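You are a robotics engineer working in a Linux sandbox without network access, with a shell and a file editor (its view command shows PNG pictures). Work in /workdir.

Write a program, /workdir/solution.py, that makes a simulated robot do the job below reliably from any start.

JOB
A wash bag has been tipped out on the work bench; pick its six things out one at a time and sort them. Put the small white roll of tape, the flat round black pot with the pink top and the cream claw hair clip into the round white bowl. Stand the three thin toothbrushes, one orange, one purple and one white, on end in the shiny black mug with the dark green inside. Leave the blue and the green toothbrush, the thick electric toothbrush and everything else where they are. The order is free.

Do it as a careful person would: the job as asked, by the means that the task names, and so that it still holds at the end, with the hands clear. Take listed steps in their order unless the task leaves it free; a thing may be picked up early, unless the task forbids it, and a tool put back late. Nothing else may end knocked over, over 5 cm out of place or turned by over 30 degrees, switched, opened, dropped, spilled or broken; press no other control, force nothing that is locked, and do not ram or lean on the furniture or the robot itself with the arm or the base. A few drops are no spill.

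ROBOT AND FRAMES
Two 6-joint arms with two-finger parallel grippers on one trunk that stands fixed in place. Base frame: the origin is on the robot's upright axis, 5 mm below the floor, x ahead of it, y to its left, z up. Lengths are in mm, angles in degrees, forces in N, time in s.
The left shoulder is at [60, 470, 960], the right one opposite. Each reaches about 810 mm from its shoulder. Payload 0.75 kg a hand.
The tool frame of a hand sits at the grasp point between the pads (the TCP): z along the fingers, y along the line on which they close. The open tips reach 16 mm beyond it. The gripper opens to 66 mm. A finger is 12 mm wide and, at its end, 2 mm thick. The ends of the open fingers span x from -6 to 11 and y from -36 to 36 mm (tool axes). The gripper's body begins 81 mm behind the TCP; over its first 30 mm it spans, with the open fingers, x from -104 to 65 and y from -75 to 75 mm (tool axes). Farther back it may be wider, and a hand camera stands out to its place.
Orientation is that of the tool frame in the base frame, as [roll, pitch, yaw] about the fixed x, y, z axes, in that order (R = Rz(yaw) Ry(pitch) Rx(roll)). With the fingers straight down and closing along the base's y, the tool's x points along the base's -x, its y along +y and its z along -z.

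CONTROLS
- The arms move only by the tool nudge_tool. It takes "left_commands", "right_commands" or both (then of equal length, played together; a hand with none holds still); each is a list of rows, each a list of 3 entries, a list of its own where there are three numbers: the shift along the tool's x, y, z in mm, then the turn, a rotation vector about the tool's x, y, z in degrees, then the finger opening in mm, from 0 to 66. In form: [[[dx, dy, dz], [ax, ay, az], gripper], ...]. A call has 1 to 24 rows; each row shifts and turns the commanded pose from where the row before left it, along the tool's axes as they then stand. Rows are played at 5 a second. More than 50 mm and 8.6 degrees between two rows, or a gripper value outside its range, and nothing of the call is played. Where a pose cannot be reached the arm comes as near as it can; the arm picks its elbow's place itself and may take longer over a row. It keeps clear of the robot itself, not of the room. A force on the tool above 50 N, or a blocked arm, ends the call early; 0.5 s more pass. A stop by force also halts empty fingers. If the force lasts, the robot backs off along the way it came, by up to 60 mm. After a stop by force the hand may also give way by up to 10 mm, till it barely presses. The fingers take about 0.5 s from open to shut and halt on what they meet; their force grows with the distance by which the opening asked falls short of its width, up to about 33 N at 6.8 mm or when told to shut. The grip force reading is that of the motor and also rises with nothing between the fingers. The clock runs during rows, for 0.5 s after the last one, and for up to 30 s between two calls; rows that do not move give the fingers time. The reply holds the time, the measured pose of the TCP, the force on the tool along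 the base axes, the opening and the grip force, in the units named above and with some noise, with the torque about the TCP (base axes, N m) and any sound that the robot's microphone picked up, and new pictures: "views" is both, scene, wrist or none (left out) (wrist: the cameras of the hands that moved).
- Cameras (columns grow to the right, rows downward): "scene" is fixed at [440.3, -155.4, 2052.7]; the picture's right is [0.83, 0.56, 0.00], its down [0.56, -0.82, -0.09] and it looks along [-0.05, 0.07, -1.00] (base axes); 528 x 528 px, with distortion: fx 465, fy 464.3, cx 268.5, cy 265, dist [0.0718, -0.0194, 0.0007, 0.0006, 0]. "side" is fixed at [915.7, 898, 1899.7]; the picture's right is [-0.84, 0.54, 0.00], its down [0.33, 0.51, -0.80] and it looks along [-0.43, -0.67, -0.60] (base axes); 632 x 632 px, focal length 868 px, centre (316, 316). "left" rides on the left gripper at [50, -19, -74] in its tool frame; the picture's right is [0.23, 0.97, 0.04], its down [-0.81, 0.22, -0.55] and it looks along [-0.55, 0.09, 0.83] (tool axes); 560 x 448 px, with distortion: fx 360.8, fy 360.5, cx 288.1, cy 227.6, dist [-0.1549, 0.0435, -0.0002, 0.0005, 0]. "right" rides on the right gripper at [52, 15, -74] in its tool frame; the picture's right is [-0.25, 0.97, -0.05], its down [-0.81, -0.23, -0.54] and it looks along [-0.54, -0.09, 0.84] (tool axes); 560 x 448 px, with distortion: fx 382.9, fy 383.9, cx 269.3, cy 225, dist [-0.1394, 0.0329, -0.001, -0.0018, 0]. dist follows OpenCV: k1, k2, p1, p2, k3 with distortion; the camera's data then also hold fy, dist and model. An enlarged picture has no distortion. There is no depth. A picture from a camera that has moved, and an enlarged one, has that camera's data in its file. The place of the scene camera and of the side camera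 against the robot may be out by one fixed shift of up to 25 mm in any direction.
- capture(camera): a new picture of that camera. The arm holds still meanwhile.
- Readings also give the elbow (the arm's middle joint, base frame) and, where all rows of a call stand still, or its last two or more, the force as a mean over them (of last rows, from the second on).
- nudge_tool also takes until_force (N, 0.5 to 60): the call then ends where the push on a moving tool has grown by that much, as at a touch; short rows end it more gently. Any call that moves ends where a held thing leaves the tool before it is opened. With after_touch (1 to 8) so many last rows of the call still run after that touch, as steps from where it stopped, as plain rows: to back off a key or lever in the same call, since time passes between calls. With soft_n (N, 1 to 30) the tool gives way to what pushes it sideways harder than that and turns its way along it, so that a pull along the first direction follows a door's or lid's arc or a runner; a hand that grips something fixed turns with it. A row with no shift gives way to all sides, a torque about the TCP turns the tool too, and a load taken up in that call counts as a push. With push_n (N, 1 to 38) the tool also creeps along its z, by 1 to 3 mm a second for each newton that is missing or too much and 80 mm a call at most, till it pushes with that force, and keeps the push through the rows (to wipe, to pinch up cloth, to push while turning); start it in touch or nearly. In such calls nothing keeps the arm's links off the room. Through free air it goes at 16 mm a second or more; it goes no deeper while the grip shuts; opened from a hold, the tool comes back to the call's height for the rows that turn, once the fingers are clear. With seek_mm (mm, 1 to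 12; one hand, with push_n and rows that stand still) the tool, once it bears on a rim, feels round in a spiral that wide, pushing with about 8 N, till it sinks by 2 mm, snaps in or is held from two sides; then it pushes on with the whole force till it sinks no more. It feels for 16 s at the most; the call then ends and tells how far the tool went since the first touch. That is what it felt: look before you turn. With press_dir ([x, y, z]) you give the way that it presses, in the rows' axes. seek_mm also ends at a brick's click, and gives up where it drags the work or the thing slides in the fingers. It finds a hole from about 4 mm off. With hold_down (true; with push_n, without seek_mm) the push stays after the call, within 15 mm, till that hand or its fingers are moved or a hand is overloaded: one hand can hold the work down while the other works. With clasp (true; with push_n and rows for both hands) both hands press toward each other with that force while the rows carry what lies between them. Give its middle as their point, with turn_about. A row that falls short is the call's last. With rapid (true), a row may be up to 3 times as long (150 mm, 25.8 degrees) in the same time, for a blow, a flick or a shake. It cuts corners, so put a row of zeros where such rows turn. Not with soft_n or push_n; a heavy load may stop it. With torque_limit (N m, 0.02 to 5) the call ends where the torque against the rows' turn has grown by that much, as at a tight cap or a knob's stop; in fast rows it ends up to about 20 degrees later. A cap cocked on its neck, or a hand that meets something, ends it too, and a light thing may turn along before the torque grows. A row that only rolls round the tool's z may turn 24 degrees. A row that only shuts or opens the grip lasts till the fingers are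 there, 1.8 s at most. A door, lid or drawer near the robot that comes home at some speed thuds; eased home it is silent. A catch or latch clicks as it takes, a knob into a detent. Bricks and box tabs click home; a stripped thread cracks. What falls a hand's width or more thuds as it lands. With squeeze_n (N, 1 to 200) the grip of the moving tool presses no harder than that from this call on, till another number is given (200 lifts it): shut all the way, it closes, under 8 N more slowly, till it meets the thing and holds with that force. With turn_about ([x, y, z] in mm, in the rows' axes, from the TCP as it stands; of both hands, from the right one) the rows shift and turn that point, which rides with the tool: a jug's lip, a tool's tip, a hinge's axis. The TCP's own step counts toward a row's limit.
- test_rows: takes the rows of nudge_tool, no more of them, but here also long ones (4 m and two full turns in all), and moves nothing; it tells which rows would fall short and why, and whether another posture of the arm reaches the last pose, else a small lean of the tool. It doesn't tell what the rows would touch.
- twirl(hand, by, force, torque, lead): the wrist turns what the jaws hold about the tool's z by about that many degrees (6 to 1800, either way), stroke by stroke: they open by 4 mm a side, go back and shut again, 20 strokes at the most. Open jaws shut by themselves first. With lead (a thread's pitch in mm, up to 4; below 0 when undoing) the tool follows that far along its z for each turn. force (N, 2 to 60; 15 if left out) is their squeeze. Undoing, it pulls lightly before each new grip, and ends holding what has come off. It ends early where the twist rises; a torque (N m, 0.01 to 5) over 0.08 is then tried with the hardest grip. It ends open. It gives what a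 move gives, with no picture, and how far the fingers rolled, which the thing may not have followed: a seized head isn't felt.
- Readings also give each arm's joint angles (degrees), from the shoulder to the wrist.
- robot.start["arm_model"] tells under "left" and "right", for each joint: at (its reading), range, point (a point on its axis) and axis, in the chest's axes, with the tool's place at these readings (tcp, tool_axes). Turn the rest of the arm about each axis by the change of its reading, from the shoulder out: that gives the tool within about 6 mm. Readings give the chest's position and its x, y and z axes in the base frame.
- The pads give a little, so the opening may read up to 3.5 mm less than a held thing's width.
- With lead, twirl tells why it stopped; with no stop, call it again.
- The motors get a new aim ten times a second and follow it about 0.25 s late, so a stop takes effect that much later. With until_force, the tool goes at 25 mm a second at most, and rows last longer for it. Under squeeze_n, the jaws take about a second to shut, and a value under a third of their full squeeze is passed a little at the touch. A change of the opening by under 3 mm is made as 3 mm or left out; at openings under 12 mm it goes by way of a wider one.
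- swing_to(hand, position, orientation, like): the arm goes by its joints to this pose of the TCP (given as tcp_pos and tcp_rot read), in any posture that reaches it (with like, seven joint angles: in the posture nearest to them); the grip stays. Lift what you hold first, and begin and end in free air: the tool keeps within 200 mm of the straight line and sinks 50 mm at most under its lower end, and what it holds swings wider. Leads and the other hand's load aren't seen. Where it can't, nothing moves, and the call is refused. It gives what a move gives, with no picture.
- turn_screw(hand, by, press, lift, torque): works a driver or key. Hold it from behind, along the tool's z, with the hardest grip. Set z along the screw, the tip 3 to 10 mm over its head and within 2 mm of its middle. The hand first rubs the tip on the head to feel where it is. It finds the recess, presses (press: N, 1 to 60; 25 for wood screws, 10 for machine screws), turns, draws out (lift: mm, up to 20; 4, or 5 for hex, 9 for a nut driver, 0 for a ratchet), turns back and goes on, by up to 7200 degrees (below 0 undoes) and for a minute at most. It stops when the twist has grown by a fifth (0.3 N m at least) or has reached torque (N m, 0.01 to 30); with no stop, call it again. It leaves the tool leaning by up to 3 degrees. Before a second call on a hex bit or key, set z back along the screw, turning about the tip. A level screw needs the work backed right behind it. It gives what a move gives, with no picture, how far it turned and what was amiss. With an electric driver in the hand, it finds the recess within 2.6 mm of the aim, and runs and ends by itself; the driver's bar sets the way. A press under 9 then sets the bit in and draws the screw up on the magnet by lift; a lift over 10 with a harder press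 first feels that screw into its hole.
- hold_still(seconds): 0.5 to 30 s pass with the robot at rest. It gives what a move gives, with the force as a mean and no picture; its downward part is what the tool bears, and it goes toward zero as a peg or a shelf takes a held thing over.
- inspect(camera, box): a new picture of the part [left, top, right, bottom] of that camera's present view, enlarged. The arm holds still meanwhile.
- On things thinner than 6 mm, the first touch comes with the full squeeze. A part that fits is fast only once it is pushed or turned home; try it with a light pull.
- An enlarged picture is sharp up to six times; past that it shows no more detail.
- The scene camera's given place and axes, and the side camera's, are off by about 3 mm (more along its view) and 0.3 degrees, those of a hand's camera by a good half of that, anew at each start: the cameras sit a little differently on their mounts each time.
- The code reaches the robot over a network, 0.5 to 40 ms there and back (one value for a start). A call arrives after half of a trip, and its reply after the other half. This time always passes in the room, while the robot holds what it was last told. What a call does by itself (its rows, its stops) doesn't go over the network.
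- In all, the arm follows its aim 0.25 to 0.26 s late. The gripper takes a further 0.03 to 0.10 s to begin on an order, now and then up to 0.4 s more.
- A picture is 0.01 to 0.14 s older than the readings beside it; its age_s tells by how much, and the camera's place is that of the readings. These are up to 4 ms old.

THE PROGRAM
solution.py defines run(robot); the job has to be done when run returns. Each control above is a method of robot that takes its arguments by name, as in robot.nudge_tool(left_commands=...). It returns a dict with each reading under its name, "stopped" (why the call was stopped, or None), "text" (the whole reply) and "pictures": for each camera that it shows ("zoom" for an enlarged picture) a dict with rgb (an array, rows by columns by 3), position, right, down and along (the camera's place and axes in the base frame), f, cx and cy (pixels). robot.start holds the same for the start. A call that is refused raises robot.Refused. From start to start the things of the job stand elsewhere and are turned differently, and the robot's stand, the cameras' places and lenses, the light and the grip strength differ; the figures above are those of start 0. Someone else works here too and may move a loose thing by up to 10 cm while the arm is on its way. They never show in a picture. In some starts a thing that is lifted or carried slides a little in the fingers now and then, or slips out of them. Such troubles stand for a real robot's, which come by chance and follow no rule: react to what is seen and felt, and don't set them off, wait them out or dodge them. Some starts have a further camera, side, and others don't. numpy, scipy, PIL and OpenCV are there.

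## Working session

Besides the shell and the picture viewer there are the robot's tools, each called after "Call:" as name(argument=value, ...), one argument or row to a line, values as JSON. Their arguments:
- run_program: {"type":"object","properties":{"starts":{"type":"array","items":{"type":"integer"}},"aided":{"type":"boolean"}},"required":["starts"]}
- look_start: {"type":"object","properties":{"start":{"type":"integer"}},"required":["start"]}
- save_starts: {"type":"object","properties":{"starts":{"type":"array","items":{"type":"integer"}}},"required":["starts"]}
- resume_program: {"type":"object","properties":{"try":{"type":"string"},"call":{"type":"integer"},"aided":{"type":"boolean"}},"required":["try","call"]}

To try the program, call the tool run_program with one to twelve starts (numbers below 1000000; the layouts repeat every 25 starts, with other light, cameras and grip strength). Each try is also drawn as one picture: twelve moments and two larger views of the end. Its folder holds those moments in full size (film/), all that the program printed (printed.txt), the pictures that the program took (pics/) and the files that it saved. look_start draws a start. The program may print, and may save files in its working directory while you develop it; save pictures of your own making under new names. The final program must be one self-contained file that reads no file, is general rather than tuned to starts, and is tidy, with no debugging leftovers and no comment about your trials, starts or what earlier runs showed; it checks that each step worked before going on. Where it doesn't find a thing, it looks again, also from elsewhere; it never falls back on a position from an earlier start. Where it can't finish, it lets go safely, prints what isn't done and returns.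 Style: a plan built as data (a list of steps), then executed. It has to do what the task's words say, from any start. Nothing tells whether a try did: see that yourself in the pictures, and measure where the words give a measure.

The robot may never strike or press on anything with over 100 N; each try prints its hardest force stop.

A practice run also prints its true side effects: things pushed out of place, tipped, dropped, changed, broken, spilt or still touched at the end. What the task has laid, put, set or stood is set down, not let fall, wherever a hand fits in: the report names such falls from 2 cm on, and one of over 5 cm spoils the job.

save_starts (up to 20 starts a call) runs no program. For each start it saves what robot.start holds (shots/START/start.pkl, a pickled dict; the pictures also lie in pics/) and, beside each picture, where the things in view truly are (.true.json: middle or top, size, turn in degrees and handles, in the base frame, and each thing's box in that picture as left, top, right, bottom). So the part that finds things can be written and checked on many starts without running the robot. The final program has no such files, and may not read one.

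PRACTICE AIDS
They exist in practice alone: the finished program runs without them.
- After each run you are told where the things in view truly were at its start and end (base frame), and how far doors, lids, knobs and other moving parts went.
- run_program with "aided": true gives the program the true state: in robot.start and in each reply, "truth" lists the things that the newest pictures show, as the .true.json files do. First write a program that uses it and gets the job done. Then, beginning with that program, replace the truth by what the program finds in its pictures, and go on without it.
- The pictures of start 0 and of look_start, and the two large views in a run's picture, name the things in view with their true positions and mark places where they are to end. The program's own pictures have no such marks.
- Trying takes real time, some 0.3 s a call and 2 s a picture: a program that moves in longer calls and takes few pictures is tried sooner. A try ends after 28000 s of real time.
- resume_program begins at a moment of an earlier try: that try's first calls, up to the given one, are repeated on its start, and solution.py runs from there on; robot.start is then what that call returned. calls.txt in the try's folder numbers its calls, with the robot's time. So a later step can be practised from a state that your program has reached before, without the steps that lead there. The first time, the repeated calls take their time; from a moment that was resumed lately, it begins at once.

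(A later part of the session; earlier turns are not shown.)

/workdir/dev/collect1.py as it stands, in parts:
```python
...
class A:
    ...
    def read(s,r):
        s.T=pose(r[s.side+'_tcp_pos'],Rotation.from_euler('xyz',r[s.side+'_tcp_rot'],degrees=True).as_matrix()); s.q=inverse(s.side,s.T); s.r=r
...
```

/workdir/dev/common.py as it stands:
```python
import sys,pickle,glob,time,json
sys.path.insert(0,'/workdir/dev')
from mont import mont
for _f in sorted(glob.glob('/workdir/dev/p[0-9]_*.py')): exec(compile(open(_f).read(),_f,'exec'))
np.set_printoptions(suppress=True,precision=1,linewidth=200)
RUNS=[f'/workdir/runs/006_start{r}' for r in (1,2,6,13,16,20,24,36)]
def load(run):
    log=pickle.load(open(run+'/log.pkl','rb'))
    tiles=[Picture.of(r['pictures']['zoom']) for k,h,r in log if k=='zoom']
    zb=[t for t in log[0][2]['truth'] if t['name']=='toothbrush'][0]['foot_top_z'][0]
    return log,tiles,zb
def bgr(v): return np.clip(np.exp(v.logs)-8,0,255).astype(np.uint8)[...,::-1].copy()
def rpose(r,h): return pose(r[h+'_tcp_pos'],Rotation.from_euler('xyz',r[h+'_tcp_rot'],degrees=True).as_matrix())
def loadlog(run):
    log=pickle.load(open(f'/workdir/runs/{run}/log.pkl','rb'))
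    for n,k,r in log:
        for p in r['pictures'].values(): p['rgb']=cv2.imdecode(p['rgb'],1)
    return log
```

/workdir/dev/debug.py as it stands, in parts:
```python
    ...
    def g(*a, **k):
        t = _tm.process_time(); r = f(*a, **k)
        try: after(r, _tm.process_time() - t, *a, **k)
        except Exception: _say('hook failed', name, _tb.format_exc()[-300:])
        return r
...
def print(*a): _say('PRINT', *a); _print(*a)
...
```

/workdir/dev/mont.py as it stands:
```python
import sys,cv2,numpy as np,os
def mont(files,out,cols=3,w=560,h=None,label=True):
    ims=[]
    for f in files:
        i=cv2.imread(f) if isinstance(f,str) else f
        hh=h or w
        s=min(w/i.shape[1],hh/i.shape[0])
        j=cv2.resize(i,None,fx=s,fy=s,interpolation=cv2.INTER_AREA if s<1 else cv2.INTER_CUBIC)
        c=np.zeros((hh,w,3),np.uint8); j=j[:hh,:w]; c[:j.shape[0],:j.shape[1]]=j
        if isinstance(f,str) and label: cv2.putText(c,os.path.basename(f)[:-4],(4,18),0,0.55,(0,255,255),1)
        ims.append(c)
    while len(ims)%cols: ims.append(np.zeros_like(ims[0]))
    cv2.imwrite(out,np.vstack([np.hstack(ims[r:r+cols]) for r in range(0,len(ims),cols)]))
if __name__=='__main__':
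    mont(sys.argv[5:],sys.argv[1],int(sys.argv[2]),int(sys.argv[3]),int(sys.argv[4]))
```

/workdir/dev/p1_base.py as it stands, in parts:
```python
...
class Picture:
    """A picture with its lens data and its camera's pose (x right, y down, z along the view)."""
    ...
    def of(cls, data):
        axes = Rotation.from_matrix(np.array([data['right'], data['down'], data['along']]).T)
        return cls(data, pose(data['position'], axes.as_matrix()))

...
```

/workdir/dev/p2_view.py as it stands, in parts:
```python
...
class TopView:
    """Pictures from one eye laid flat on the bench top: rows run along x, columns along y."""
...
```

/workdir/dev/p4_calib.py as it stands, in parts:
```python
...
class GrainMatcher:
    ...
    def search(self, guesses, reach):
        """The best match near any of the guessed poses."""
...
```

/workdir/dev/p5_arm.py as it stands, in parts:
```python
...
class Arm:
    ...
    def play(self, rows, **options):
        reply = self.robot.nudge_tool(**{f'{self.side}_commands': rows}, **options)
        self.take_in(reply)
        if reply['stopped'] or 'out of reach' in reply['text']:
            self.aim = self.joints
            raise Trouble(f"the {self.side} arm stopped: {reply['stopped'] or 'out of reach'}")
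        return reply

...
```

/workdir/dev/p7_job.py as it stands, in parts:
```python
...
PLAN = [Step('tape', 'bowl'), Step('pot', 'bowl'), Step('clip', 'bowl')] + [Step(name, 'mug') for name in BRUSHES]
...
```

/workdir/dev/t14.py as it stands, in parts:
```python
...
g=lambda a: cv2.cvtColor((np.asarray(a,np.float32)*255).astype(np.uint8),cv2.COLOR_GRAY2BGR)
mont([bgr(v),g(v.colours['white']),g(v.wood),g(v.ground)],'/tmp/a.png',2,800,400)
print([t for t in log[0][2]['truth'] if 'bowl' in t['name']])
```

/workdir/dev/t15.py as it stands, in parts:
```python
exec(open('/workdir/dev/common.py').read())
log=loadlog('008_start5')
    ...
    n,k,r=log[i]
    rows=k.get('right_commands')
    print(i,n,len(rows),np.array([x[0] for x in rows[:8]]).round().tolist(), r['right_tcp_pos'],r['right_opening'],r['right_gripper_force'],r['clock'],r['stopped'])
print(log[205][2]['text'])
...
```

View /workdir/runs/008_start7/film.png

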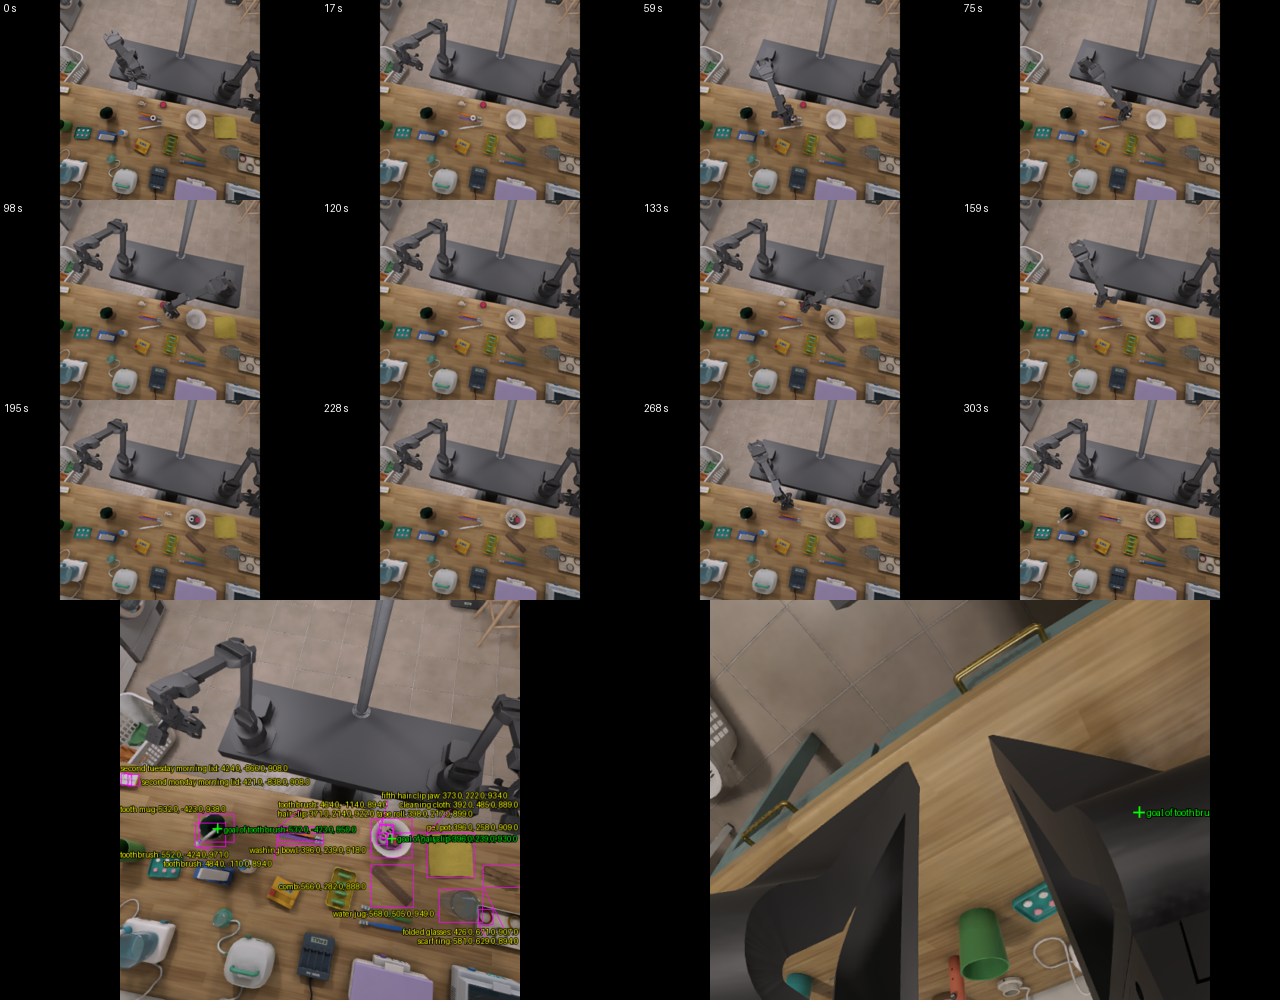

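```bash
cd /workdir && for s in 0 1 2 3 4 8; do echo == $s; grep -E "SOUND|STOP|PRINT|grip 0|MOVE" runs/008_start$s/debug.txt | sed -E 's/ toothbrush//; s/ q \[.*//; s/grasp//' | cut -c1-120 | tr '\n' ' ' | sed -E 's/\[[0-9]+ [0-9]+s\] MOVE/\n/g; s/ +/ /g'; echo; done
```

```text
== 0

 tape right relay cost 6.0 5.1s [-7.8 -2.1 17.3] [0.48, 0.13, -0.87] [30 60s] PRINT the tape is no longer where it was 
 tape right relay cost 7.1 5.3s [-7. -4. 23.7] [0.43, 0.25, -0.87] [54 90s] grip 0 -> 44.1 
 tape left final cost 2.0 3.7s [ 2.3 0.6 21.3] [0.0, 0.0, -1.0] [83 126s] grip 0 -> 44.4 
 pot left final cost 3.7 1.0s [-8.1 0. 18. ] [0.5, -0.0, -0.87] [114 156s] grip 0 -> 51.4 
 clip right relay cost 7.7 0.7s [-2.4 0. 39.5] [-0.0, 0.0, -1.0] [140 183s] SOUND heard: thud [140 183s] grip 0 -> 10.8 
 clip left final cost 4.4 0.3s [ 8.1 0. 38.6] [-0.5, 0.0, -0.87] [167 209s] SOUND heard: thud [167 209s] grip 0 -> 11.5 
 orange right relay cost 3.5 2.5s [ 1. 0. 17.8] [0.16, -0.0, -0.99] [193 237s] grip 0 -> 11.9 
 orange right final cost 0.3 1.3s [28.4 0. 17. ] [-0.45, 0.0, -0.89] [216 263s] grip 0 -> 11.5 
 purple right relay cost 11.0 1.4s [-17.5 -2. 21.4] [-0.45, 0.15, -0.88] [245 294s] grip 0 -> 13.6 
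 purple right final cost 1.5 0.6s [38.8 0. 17. ] [-0.45, 0.0, -0.89] [269 316s] grip 0 -> 10.5 
 white right relay cost 7.5 1.5s [ 3.7 2.1 21.3] [0.31, -0.17, -0.94] [293 346s] grip 0 -> 12.9 
 white right final cost 2.9 0.3s [37.1 0. 17.6] [-0.31, 0.0, -0.95] [320 374s] grip 0 -> 10.8 [338 390s] PRINT not done: [] 
== 1

 tape left final cost 2.2 5.0s [ 5.2 1.4 23.7] [-0.25, -0.07, -0.97] [32 67s] grip 0 -> 38.9 
 pot left final cost 2.6 1.8s [ 0.6 2.3 18.6] [0.0, 0.0, -1.0] [52 92s] grip 0 -> 47.7 
 clip left final cost 4.7 0.6s [-8.1 1.3 40.1] [0.5, -0.12, -0.86] [79 127s] SOUND heard: thud [79 127s] grip 0 -> 11.5 
 orange left final cost 2.4 1.2s [31.8 0. 17.6] [-0.16, 0.0, -0.99] [101 153s] grip 0 -> 9.6 
 purple left relay cost 5.6 1.4s [20.7 0. 17.4] [0.0, 0.0, -1.0] [126 186s] grip 0 -> 10.4 
 purple right final cost 1.6 0.6s [26.2 0. 16.8] [-0.45, 0.0, -0.89] [149 217s] grip 0 -> 10.4 
 white right relay cost 15.3 1.2s [-28.8 -1.2 16.6] [0.71, 0.12, -0.7] [175 253s] grip 0 -> 11.5 
 white right final cost 3.4 0.4s [36.7 0. 15.9] [-0.59, 0.0, -0.81] [196 284s] grip 0 -> 9.6 [211 301s] PRINT not done: [] 
== 2

 tape right relay cost 7.9 4.1s [-5.2 1.4 21.1] [0.25, -0.07, -0.97] [34 62s] grip 0 -> 40.7 
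 tape left final cost 4.1 2.6s [-7. 4. 17.1] [0.43, -0.25, -0.87] [60 94s] grip 0 -> 41.4 
 pot right relay cost 7.9 1.3s [ 5.2 1.4 19. ] [-0.25, -0.07, -0.97] [84 121s] grip 0 -> 51.8 
 pot left final cost 4.3 0.8s [-0. -8.1 18. ] [0.0, 0.5, -0.87] [107 149s] grip 0 -> 52.1 
 clip right final cost 6.8 0.3s [-8.1 0. 38.8] [0.5, -0.0, -0.87] [132 181s] grip 0 -> 22.4 [133 184s] SOUND heard: thud 
 orange right final cost 2.2 1.5s [24.6 2. 19.7] [-0.16, -0.17, -0.97] [158 210s] grip 0 -> 12.6 
 purple right final cost 4.4 0.6s [28.2 2.1 19.8] [-0.0, -0.17, -0.98] [182 236s] grip 0 -> 11.6 
 white right relay cost 9.0 2.5s [-2.5 0. 17. ] [0.45, -0.0, -0.89] [208 267s] grip 0 -> 12.2 
 white right final cost 5.3 1.4s [28.2 0. 17. ] [-0.45, 0.0, -0.89] [232 291s] grip 0 -> 11.9 [250 309s] PRINT not done: [] 
== 3

 tape right relay cost 5.9 4.6s [-5.2 1.4 18.1] [0.25, -0.07, -0.97] [40 67s] grip 0 -> 41.9 
 tape left final cost 1.9 3.7s [-4.7 2.7 18.1] [0.22, -0.13, -0.97] [72 102s] grip 0 -> 40.8 
 pot left final cost 3.5 0.9s [ 0. 8.1 18.3] [-0.0, -0.5, -0.87] [101 133s] grip 0 -> 57.2 
 clip right relay cost 7.7 0.4s [ 5.4 0. 42.6] [-0.26, 0.0, -0.97] [131 160s] grip 0 -> 15.7 
 clip left final cost 4.0 0.2s [-5.4 0. 42.4] [0.26, -0.0, -0.97] [163 191s] grip 0 -> 20.5 [164 196s] SOUND heard: thud 
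 orange right final cost 1.0 1.6s [20.1 0. 18.5] [-0.16, 0.0, -0.99] [195 228s] grip 0 -> 11.3 
 purple right final cost 3.5 0.5s [33.2 2.1 19.8] [0.0, -0.17, -0.98] [226 260s] grip 0 -> 11.1 
 white right final cost 3.6 0.4s [24.6 0. 17.7] [-0.16, 0.0, -0.99] [255 291s] grip 0 -> 11.3 [276 313s] PRINT not done: [] 
== 4

 tape left final cost 2.1 5.3s [-5.2 1.4 21.1] [0.25, -0.07, -0.97] [33 68s] grip 0 -> 40.0 
 pot left final cost 2.8 0.7s [-4.7 2.7 19.1] [0.22, -0.13, -0.97] [60 102s] grip 0 -> 53.3 
 clip right final cost 6.3 0.7s [-3.9 0. 42.1] [0.5, 0.0, -0.87] [83 130s] grip 0 -> 15.5 [84 133s] SOUND heard: thud 
 orange right final cost 1.9 1.6s [26.9 0. 17.5] [-0.0, 0.0, -1.0] [107 160s] grip 0 -> 8.9 
 purple right final cost 4.3 0.6s [29.7 2.1 20.7] [0.16, -0.17, -0.97] [131 193s] grip 0 -> 9.2 
 white right relay cost 7.1 1.3s [15.2 0. 17.7] [0.16, -0.0, -0.99] [156 225s] grip 0 -> 10.7 
 white right final cost 3.8 0.5s [37.9 0. 15.9] [-0.59, 0.0, -0.81] [178 250s] grip 0 -> 9.6 [192 266s] PRINT not done: [] 
== 8

 tape left final cost 3.4 5.1s [-2.1 7.8 19.9] [0.13, -0.48, -0.87] [34 65s] grip 0 -> 39.4 
 pot left final cost 2.9 1.4s [-2.7 4.7 19. ] [0.13, -0.22, -0.97] [59 92s] grip 0 -> 52.3 
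 clip right relay cost 7.1 0.9s [-8.1 0. 39. ] [0.5, -0.0, -0.87] [82 125s] PRINT the clip is no longer where it was 
 clip right relay cost 7.4 0.9s [-0.8 1.7 44.7] [0.26, -0.13, -0.96] [102 146s] grip 0 -> 22.6 
 clip left final cost 3.2 0.6s [ 5.4 0. 39.9] [-0.26, 0.0, -0.97] [130 174s] grip 0 -> 22.6 
 orange left relay cost 6.1 1.7s [34.3 1.9 19.4] [-0.31, -0.17, -0.94] [158 203s] grip 0 -> 9.8 
 orange right final cost 1.4 1.0s [26. 0. 17.4] [-0.0, 0.0, -1.0] [182 227s] grip 0 -> 9.4 
 purple left relay cost 9.2 1.3s [35.9 0. 16.9] [-0.45, 0.0, -0.89] [211 263s] grip 0 -> 9.8 
 purple right final cost 5.4 0.6s [21.4 0. 17.4] [0.0, 0.0, -1.0] [237 288s] grip 0 -> 10.5 
 white left relay cost 9.3 1.9s [23.8 -0. 18.7] [-0.59, 0.0, -0.81] [264 319s] grip 0 -> 10.5 
 white right final cost 5.0 1.0s [27.7 0. 15.9] [-0.59, 0.0, -0.81] [288 347s] grip 0 -> 10.5 [306 365s] PRINT not done: [] 
```

```bash
cd /workdir && cat > dev/t16.py <<'E'
exec(open('/workdir/dev/common.py').read())
ims=[]
for run in ('008_start7','008_start0','008_start3'):
    log=loadlog(run)
    for i,(n,k,r) in enumerate(log):
        for side in ('left','right'):
            if n=='nudge_tool' and side in r['pictures'] and k[side+'_commands'][0][2]==0:
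                im=r['pictures'][side]['rgb'][...,::-1].copy(); cv2.putText(im,'%s %d %.1f'%(run[-1],i,r[side+'_opening']),(5,30),0,1,(0,255,255),2); ims.append(im)
mont(ims,'/tmp/a.png',4,400,320)
E
OMP_NUM_THREADS=1 python3 dev/t16.py
```

```text
(no output)
```

View /tmp/a.png

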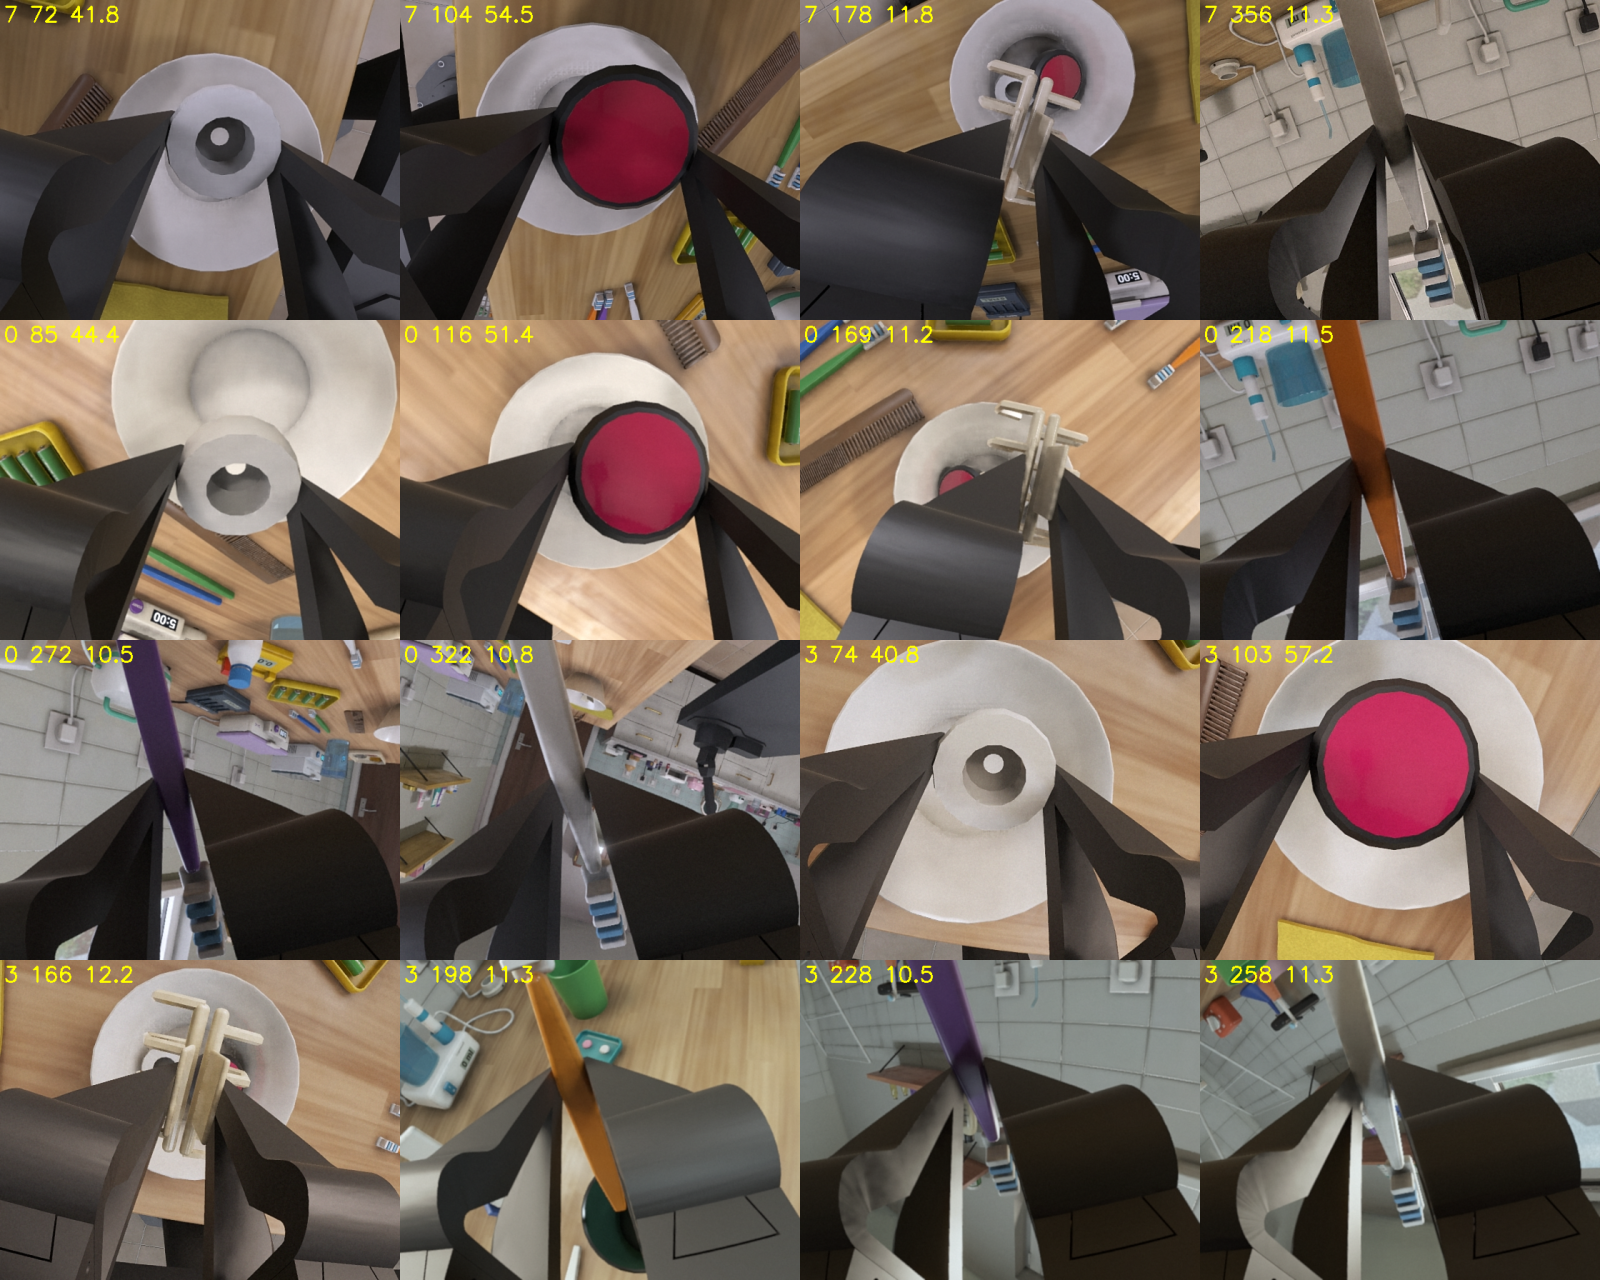

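```bash
cd /workdir
cat > dev/t17.py <<'E'
exec(open('/workdir/dev/common.py').read())
import re
def surveys(log):
    out=[];cur=[]
    for i,(n,k,r) in enumerate(log):
        if n=='inspect': cur.append(r)
        elif cur: out.append((i,cur));cur=[]
    if cur: out.append((i,cur))
    return out
ims=[];ims2=[]
for s in (0,1,2,3,4,8):
    log=loadlog('008_start%d'%s)
    txt=open('/workdir/runs/008_start%d/debug.txt'%s).read()
    level=float(re.search(r'level ([\d.]+)',txt).group(1))
    b=np.array(eval(re.findall(r'bowl(\[.*?\])',txt)[-1]))[:2]; m=np.array(eval(re.findall(r'mug(\[.*?\])',txt)[-1]))[:2]
    tiles=[Picture.of(r['pictures']['zoom']) for r in surveys(log)[-1][1]]
    ims.append(bgr(TopView(tiles,level+30,(b-90,b+90),0.5))); ims2.append(bgr(TopView(tiles,level+100,(m-100,m+100),0.5)))
mont(ims+ims2,'/tmp/a.png',6,300,300)
E
OMP_NUM_THREADS=1 python3 dev/t17.py
```

```text
(no output)
```

View /tmp/a.png

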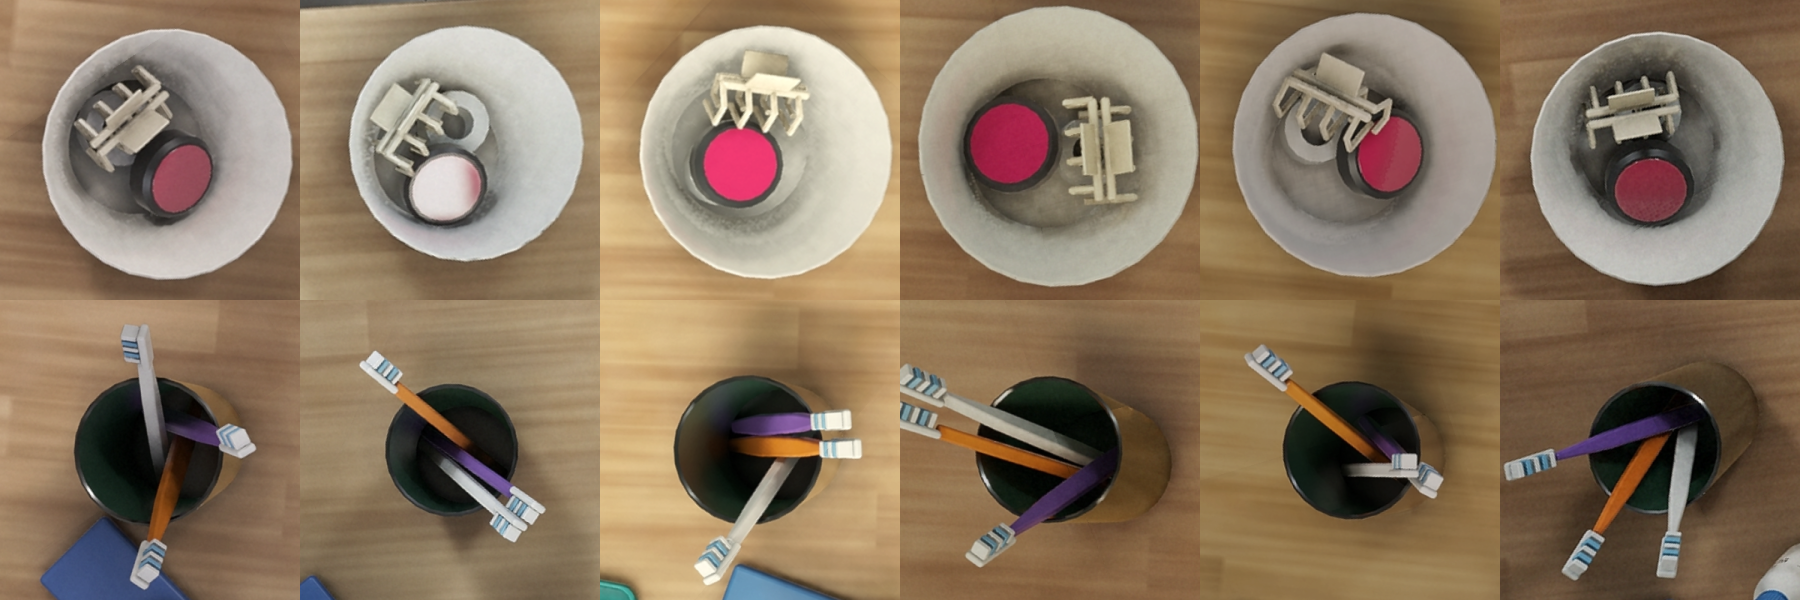

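```bash
cd /workdir && cat dev/t12.py; cat >> dev/common.py <<'E'
import re
def surveys(log):
    out=[];cur=[]
    for i,(n,k,r) in enumerate(log+[('x',0,0)]):
        if n=='inspect': cur.append(r)
        else:
            if len(cur)>2: out.append((i,cur))
            cur=[]
    return out
def truths(replies):
    out={}
    for r in replies:
        for t in r.get('truth') or []: out[(t['name'],tuple(t.get('centre',())))]=t
    return list(out.values())
E
cat > dev/t18.py <<'E'
exec(open('/workdir/dev/common.py').read())
for s in (0,1,2,3,4,8):
    log=pickle.load(open('/workdir/runs/008_start%d/log.pkl'%s,'rb'))
    sv=surveys(log)
    T=truths(sv[-1][1]); g=lambda n,T=T:[t for t in T if t['name']==n]
    z=g('washing bowl')[0]['foot_top_z'][0]
    print(s,'brush feet',[(t['foot_top_z'][0]-z,t['tilt']) for t in g('toothbrush')], 'tape',[[(t['foot_top_z'][0]-z,t['tilt']) for t in g('tape roll',truths(x[1]))] for x in sv[1:3]],'mug',[tuple(g('tooth mug',truths(x[1]))[0]['centre'][:2]) for x in sv[-6:]], [t['size'][0] for t in g('toothbrush')])
print(g('toothbrush'),g('hair clip'))
import collections
c=collections.Counter()
for f in glob.glob('/workdir/shots/*/pics/*scene.true.json'):
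    d=json.load(open(f)); d=d if isinstance(d,list) else d['things']
    for t in d:
        if t['name'] in('toothbrush','hair clip','gel pot'): c[t['name'],round(t.get('tilt',0)/10)*10]+=1
print(c)
E
OMP_NUM_THREADS=1 python3 dev/t18.py
```

```text
exec(open('/workdir/dev/common.py').read())
TN={'bowl':'washing bowl','mug':'tooth mug','pot':'gel pot','tape':'tape roll','clip':'hair clip'}
SZ={'bowl':150,'mug':93,'pot':55,'tape':42,'clip':56}
def test(tag,pics,truth):
    zb=min(t['foot_top_z'][0] for t in truth if t['name'] in('toothbrush','gel pot','washing bowl'))
    v=BenchView(pics,zb,WORK_AREA); taken=np.zeros(v.seen.shape,np.float32); out=[]; F={}
    for name in SHAPES:
        C=[fitted(v,c,taken) for c in candidates(v,name,taken,3)]
        S=[likeness(v,c,taken) for c in C]; b=C[int(np.argmax(S))]; F[name]=b
        if max(S)>0.45: taken[grown(covered(v,[b]),1)]=1
        tr=min([t for t in truth if t['name']==TN.get(name,'toothbrush')] or [dict(centre=[0,0,0],size=[0])],key=lambda t:np.linalg.norm(t['centre'][:2]-b.place[:2]))
        S2=[s for s,c in zip(S,C) if np.linalg.norm(c.place-b.place)>25]+[0]
        out.append((name[:2],max(S),max(S2),b.place[:2]-tr['centre'][:2],b.scale*SZ.get(name,184)-tr['size'][0],tr))
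    sc=np.linalg.norm(F['bowl'].place-F['mug'].place)/np.linalg.norm(np.subtract(out[0][5]['centre'],out[1][5]['centre'])[:2])-1
    tp=resting(F['tape'],zb,[F[b] for b in BRUSHES]); tr=out[3][5]
    print(tag,'%.1f%%'%(sc*100),' '.join('%s%s%.0f/%.0f(%.0f)'%('!'*int(np.linalg.norm(o[3])>32),o[0],o[1]*100,o[2]*100,o[4]) for o in out),'tz %.0f/%.0f'%(tp.place[2]+tp.height/2-zb,tr['centre'][2]-zb))
if sys.argv[1]=='a':
  for run in RUNS:
    log,tiles,zb=load(run); test(run[-7:],tiles,log[0][2]['truth'])
for s in ((1,2,6,13,16,20,24) if sys.argv[1]=='a' else (0,3,4,5,7,8,9,10,11,12,14,15,17,18,19)):
    r=pickle.load(open(f'shots/{s}/start.pkl','rb'))
    test(s,[Picture.of(r['pictures']['scene'])],json.load(open(f'shots/{s}/pics/000_scene.true.json'))['things'])
0 brush feet [(2.0, 88), (2.0, 71), (2.0, 66)] tape [[(0.0, 0)], [(0.0, 0)]] mug [(502.0, -413.0), (502.0, -413.0), (502.0, -413.0), (502.0, -413.0), (502.0, -413.0), (502.0, -413.0)] [194.0, 194.0, 194.0]
1 brush feet [(1.0, 92), (2.0, 89), (2.0, 91)] tape [[(4.0, 0)], [(4.0, 0)]] mug [(504.0, -154.0), (504.0, -154.0), (504.0, -154.0), (504.0, -154.0), (507.0, -151.0), (507.0, -151.0)] [174.0, 174.0, 174.0]
2 brush feet [(2.0, 69), (4.0, 56), (4.0, 53)] tape [[(0.0, 0)], [(4.0, 0)]] mug [(536.0, -502.0), (536.0, -502.0), (536.0, -502.0), (538.0, -487.0), (538.0, -487.0), (538.0, -487.0)] [194.0, 194.0, 194.0]
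3 brush feet [(2.0, 75), (4.0, 58), (2.0, 90)] tape [[(0.0, 0)], [(4.0, 0)]] mug [(475.0, -427.0), (475.0, -427.0), (475.0, -427.0), (475.0, -427.0), (475.0, -427.0), (475.0, -428.0)] [190.0, 190.0, 190.0]
4 brush feet [(1.0, 88), (1.0, 88), (1.0, 89)] tape [[(4.0, 0)], [(4.0, 0)]] mug [(452.0, -303.0), (452.0, -303.0), (452.0, -303.0), (452.0, -303.0), (452.0, -303.0), (447.0, -299.0)] [179.0, 179.0, 179.0]
8 brush feet [(3.0, 69), (4.0, 55), (3.0, 61)] tape [[(4.0, 0)], [(4.0, 0)]] mug [(587.0, -181.0), (587.0, -182.0), (587.0, -182.0), (587.0, -182.0), (587.0, -182.0), (587.0, -182.0)] [176.0, 176.0, 176.0]
[{'name': 'toothbrush', 'centre': [608.0, -168.0, 907.0], 'size': [176.0, 13.0, 14.0], 'yaw': 27.0, 'tilt': 69, 'foot_top_z': [826.0, 988.0]}, {'name': 'toothbrush', 'centre': [580.0, -200.0, 903.0], 'size': [176.0, 13.0, 14.0], 'yaw': -81.0, 'tilt': 55, 'foot_top_z': [827.0, 979.0]}, {'name': 'toothbrush', 'centre': [602.0, -197.0, 903.0], 'size': [176.0, 13.0, 14.0], 'yaw': -15.0, 'tilt': 61, 'foot_top_z': [826.0, 980.0]}] [{'name': 'hair clip', 'centre': [465.0, 297.0, 862.0], 'size': [56.0, 27.0, 39.0], 'yaw': -79.0, 'tilt': 1, 'foot_top_z': [842.0, 883.0]}]
Counter({('toothbrush', 0): 120, ('gel pot', 0): 40, ('hair clip', 0): 40})
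```

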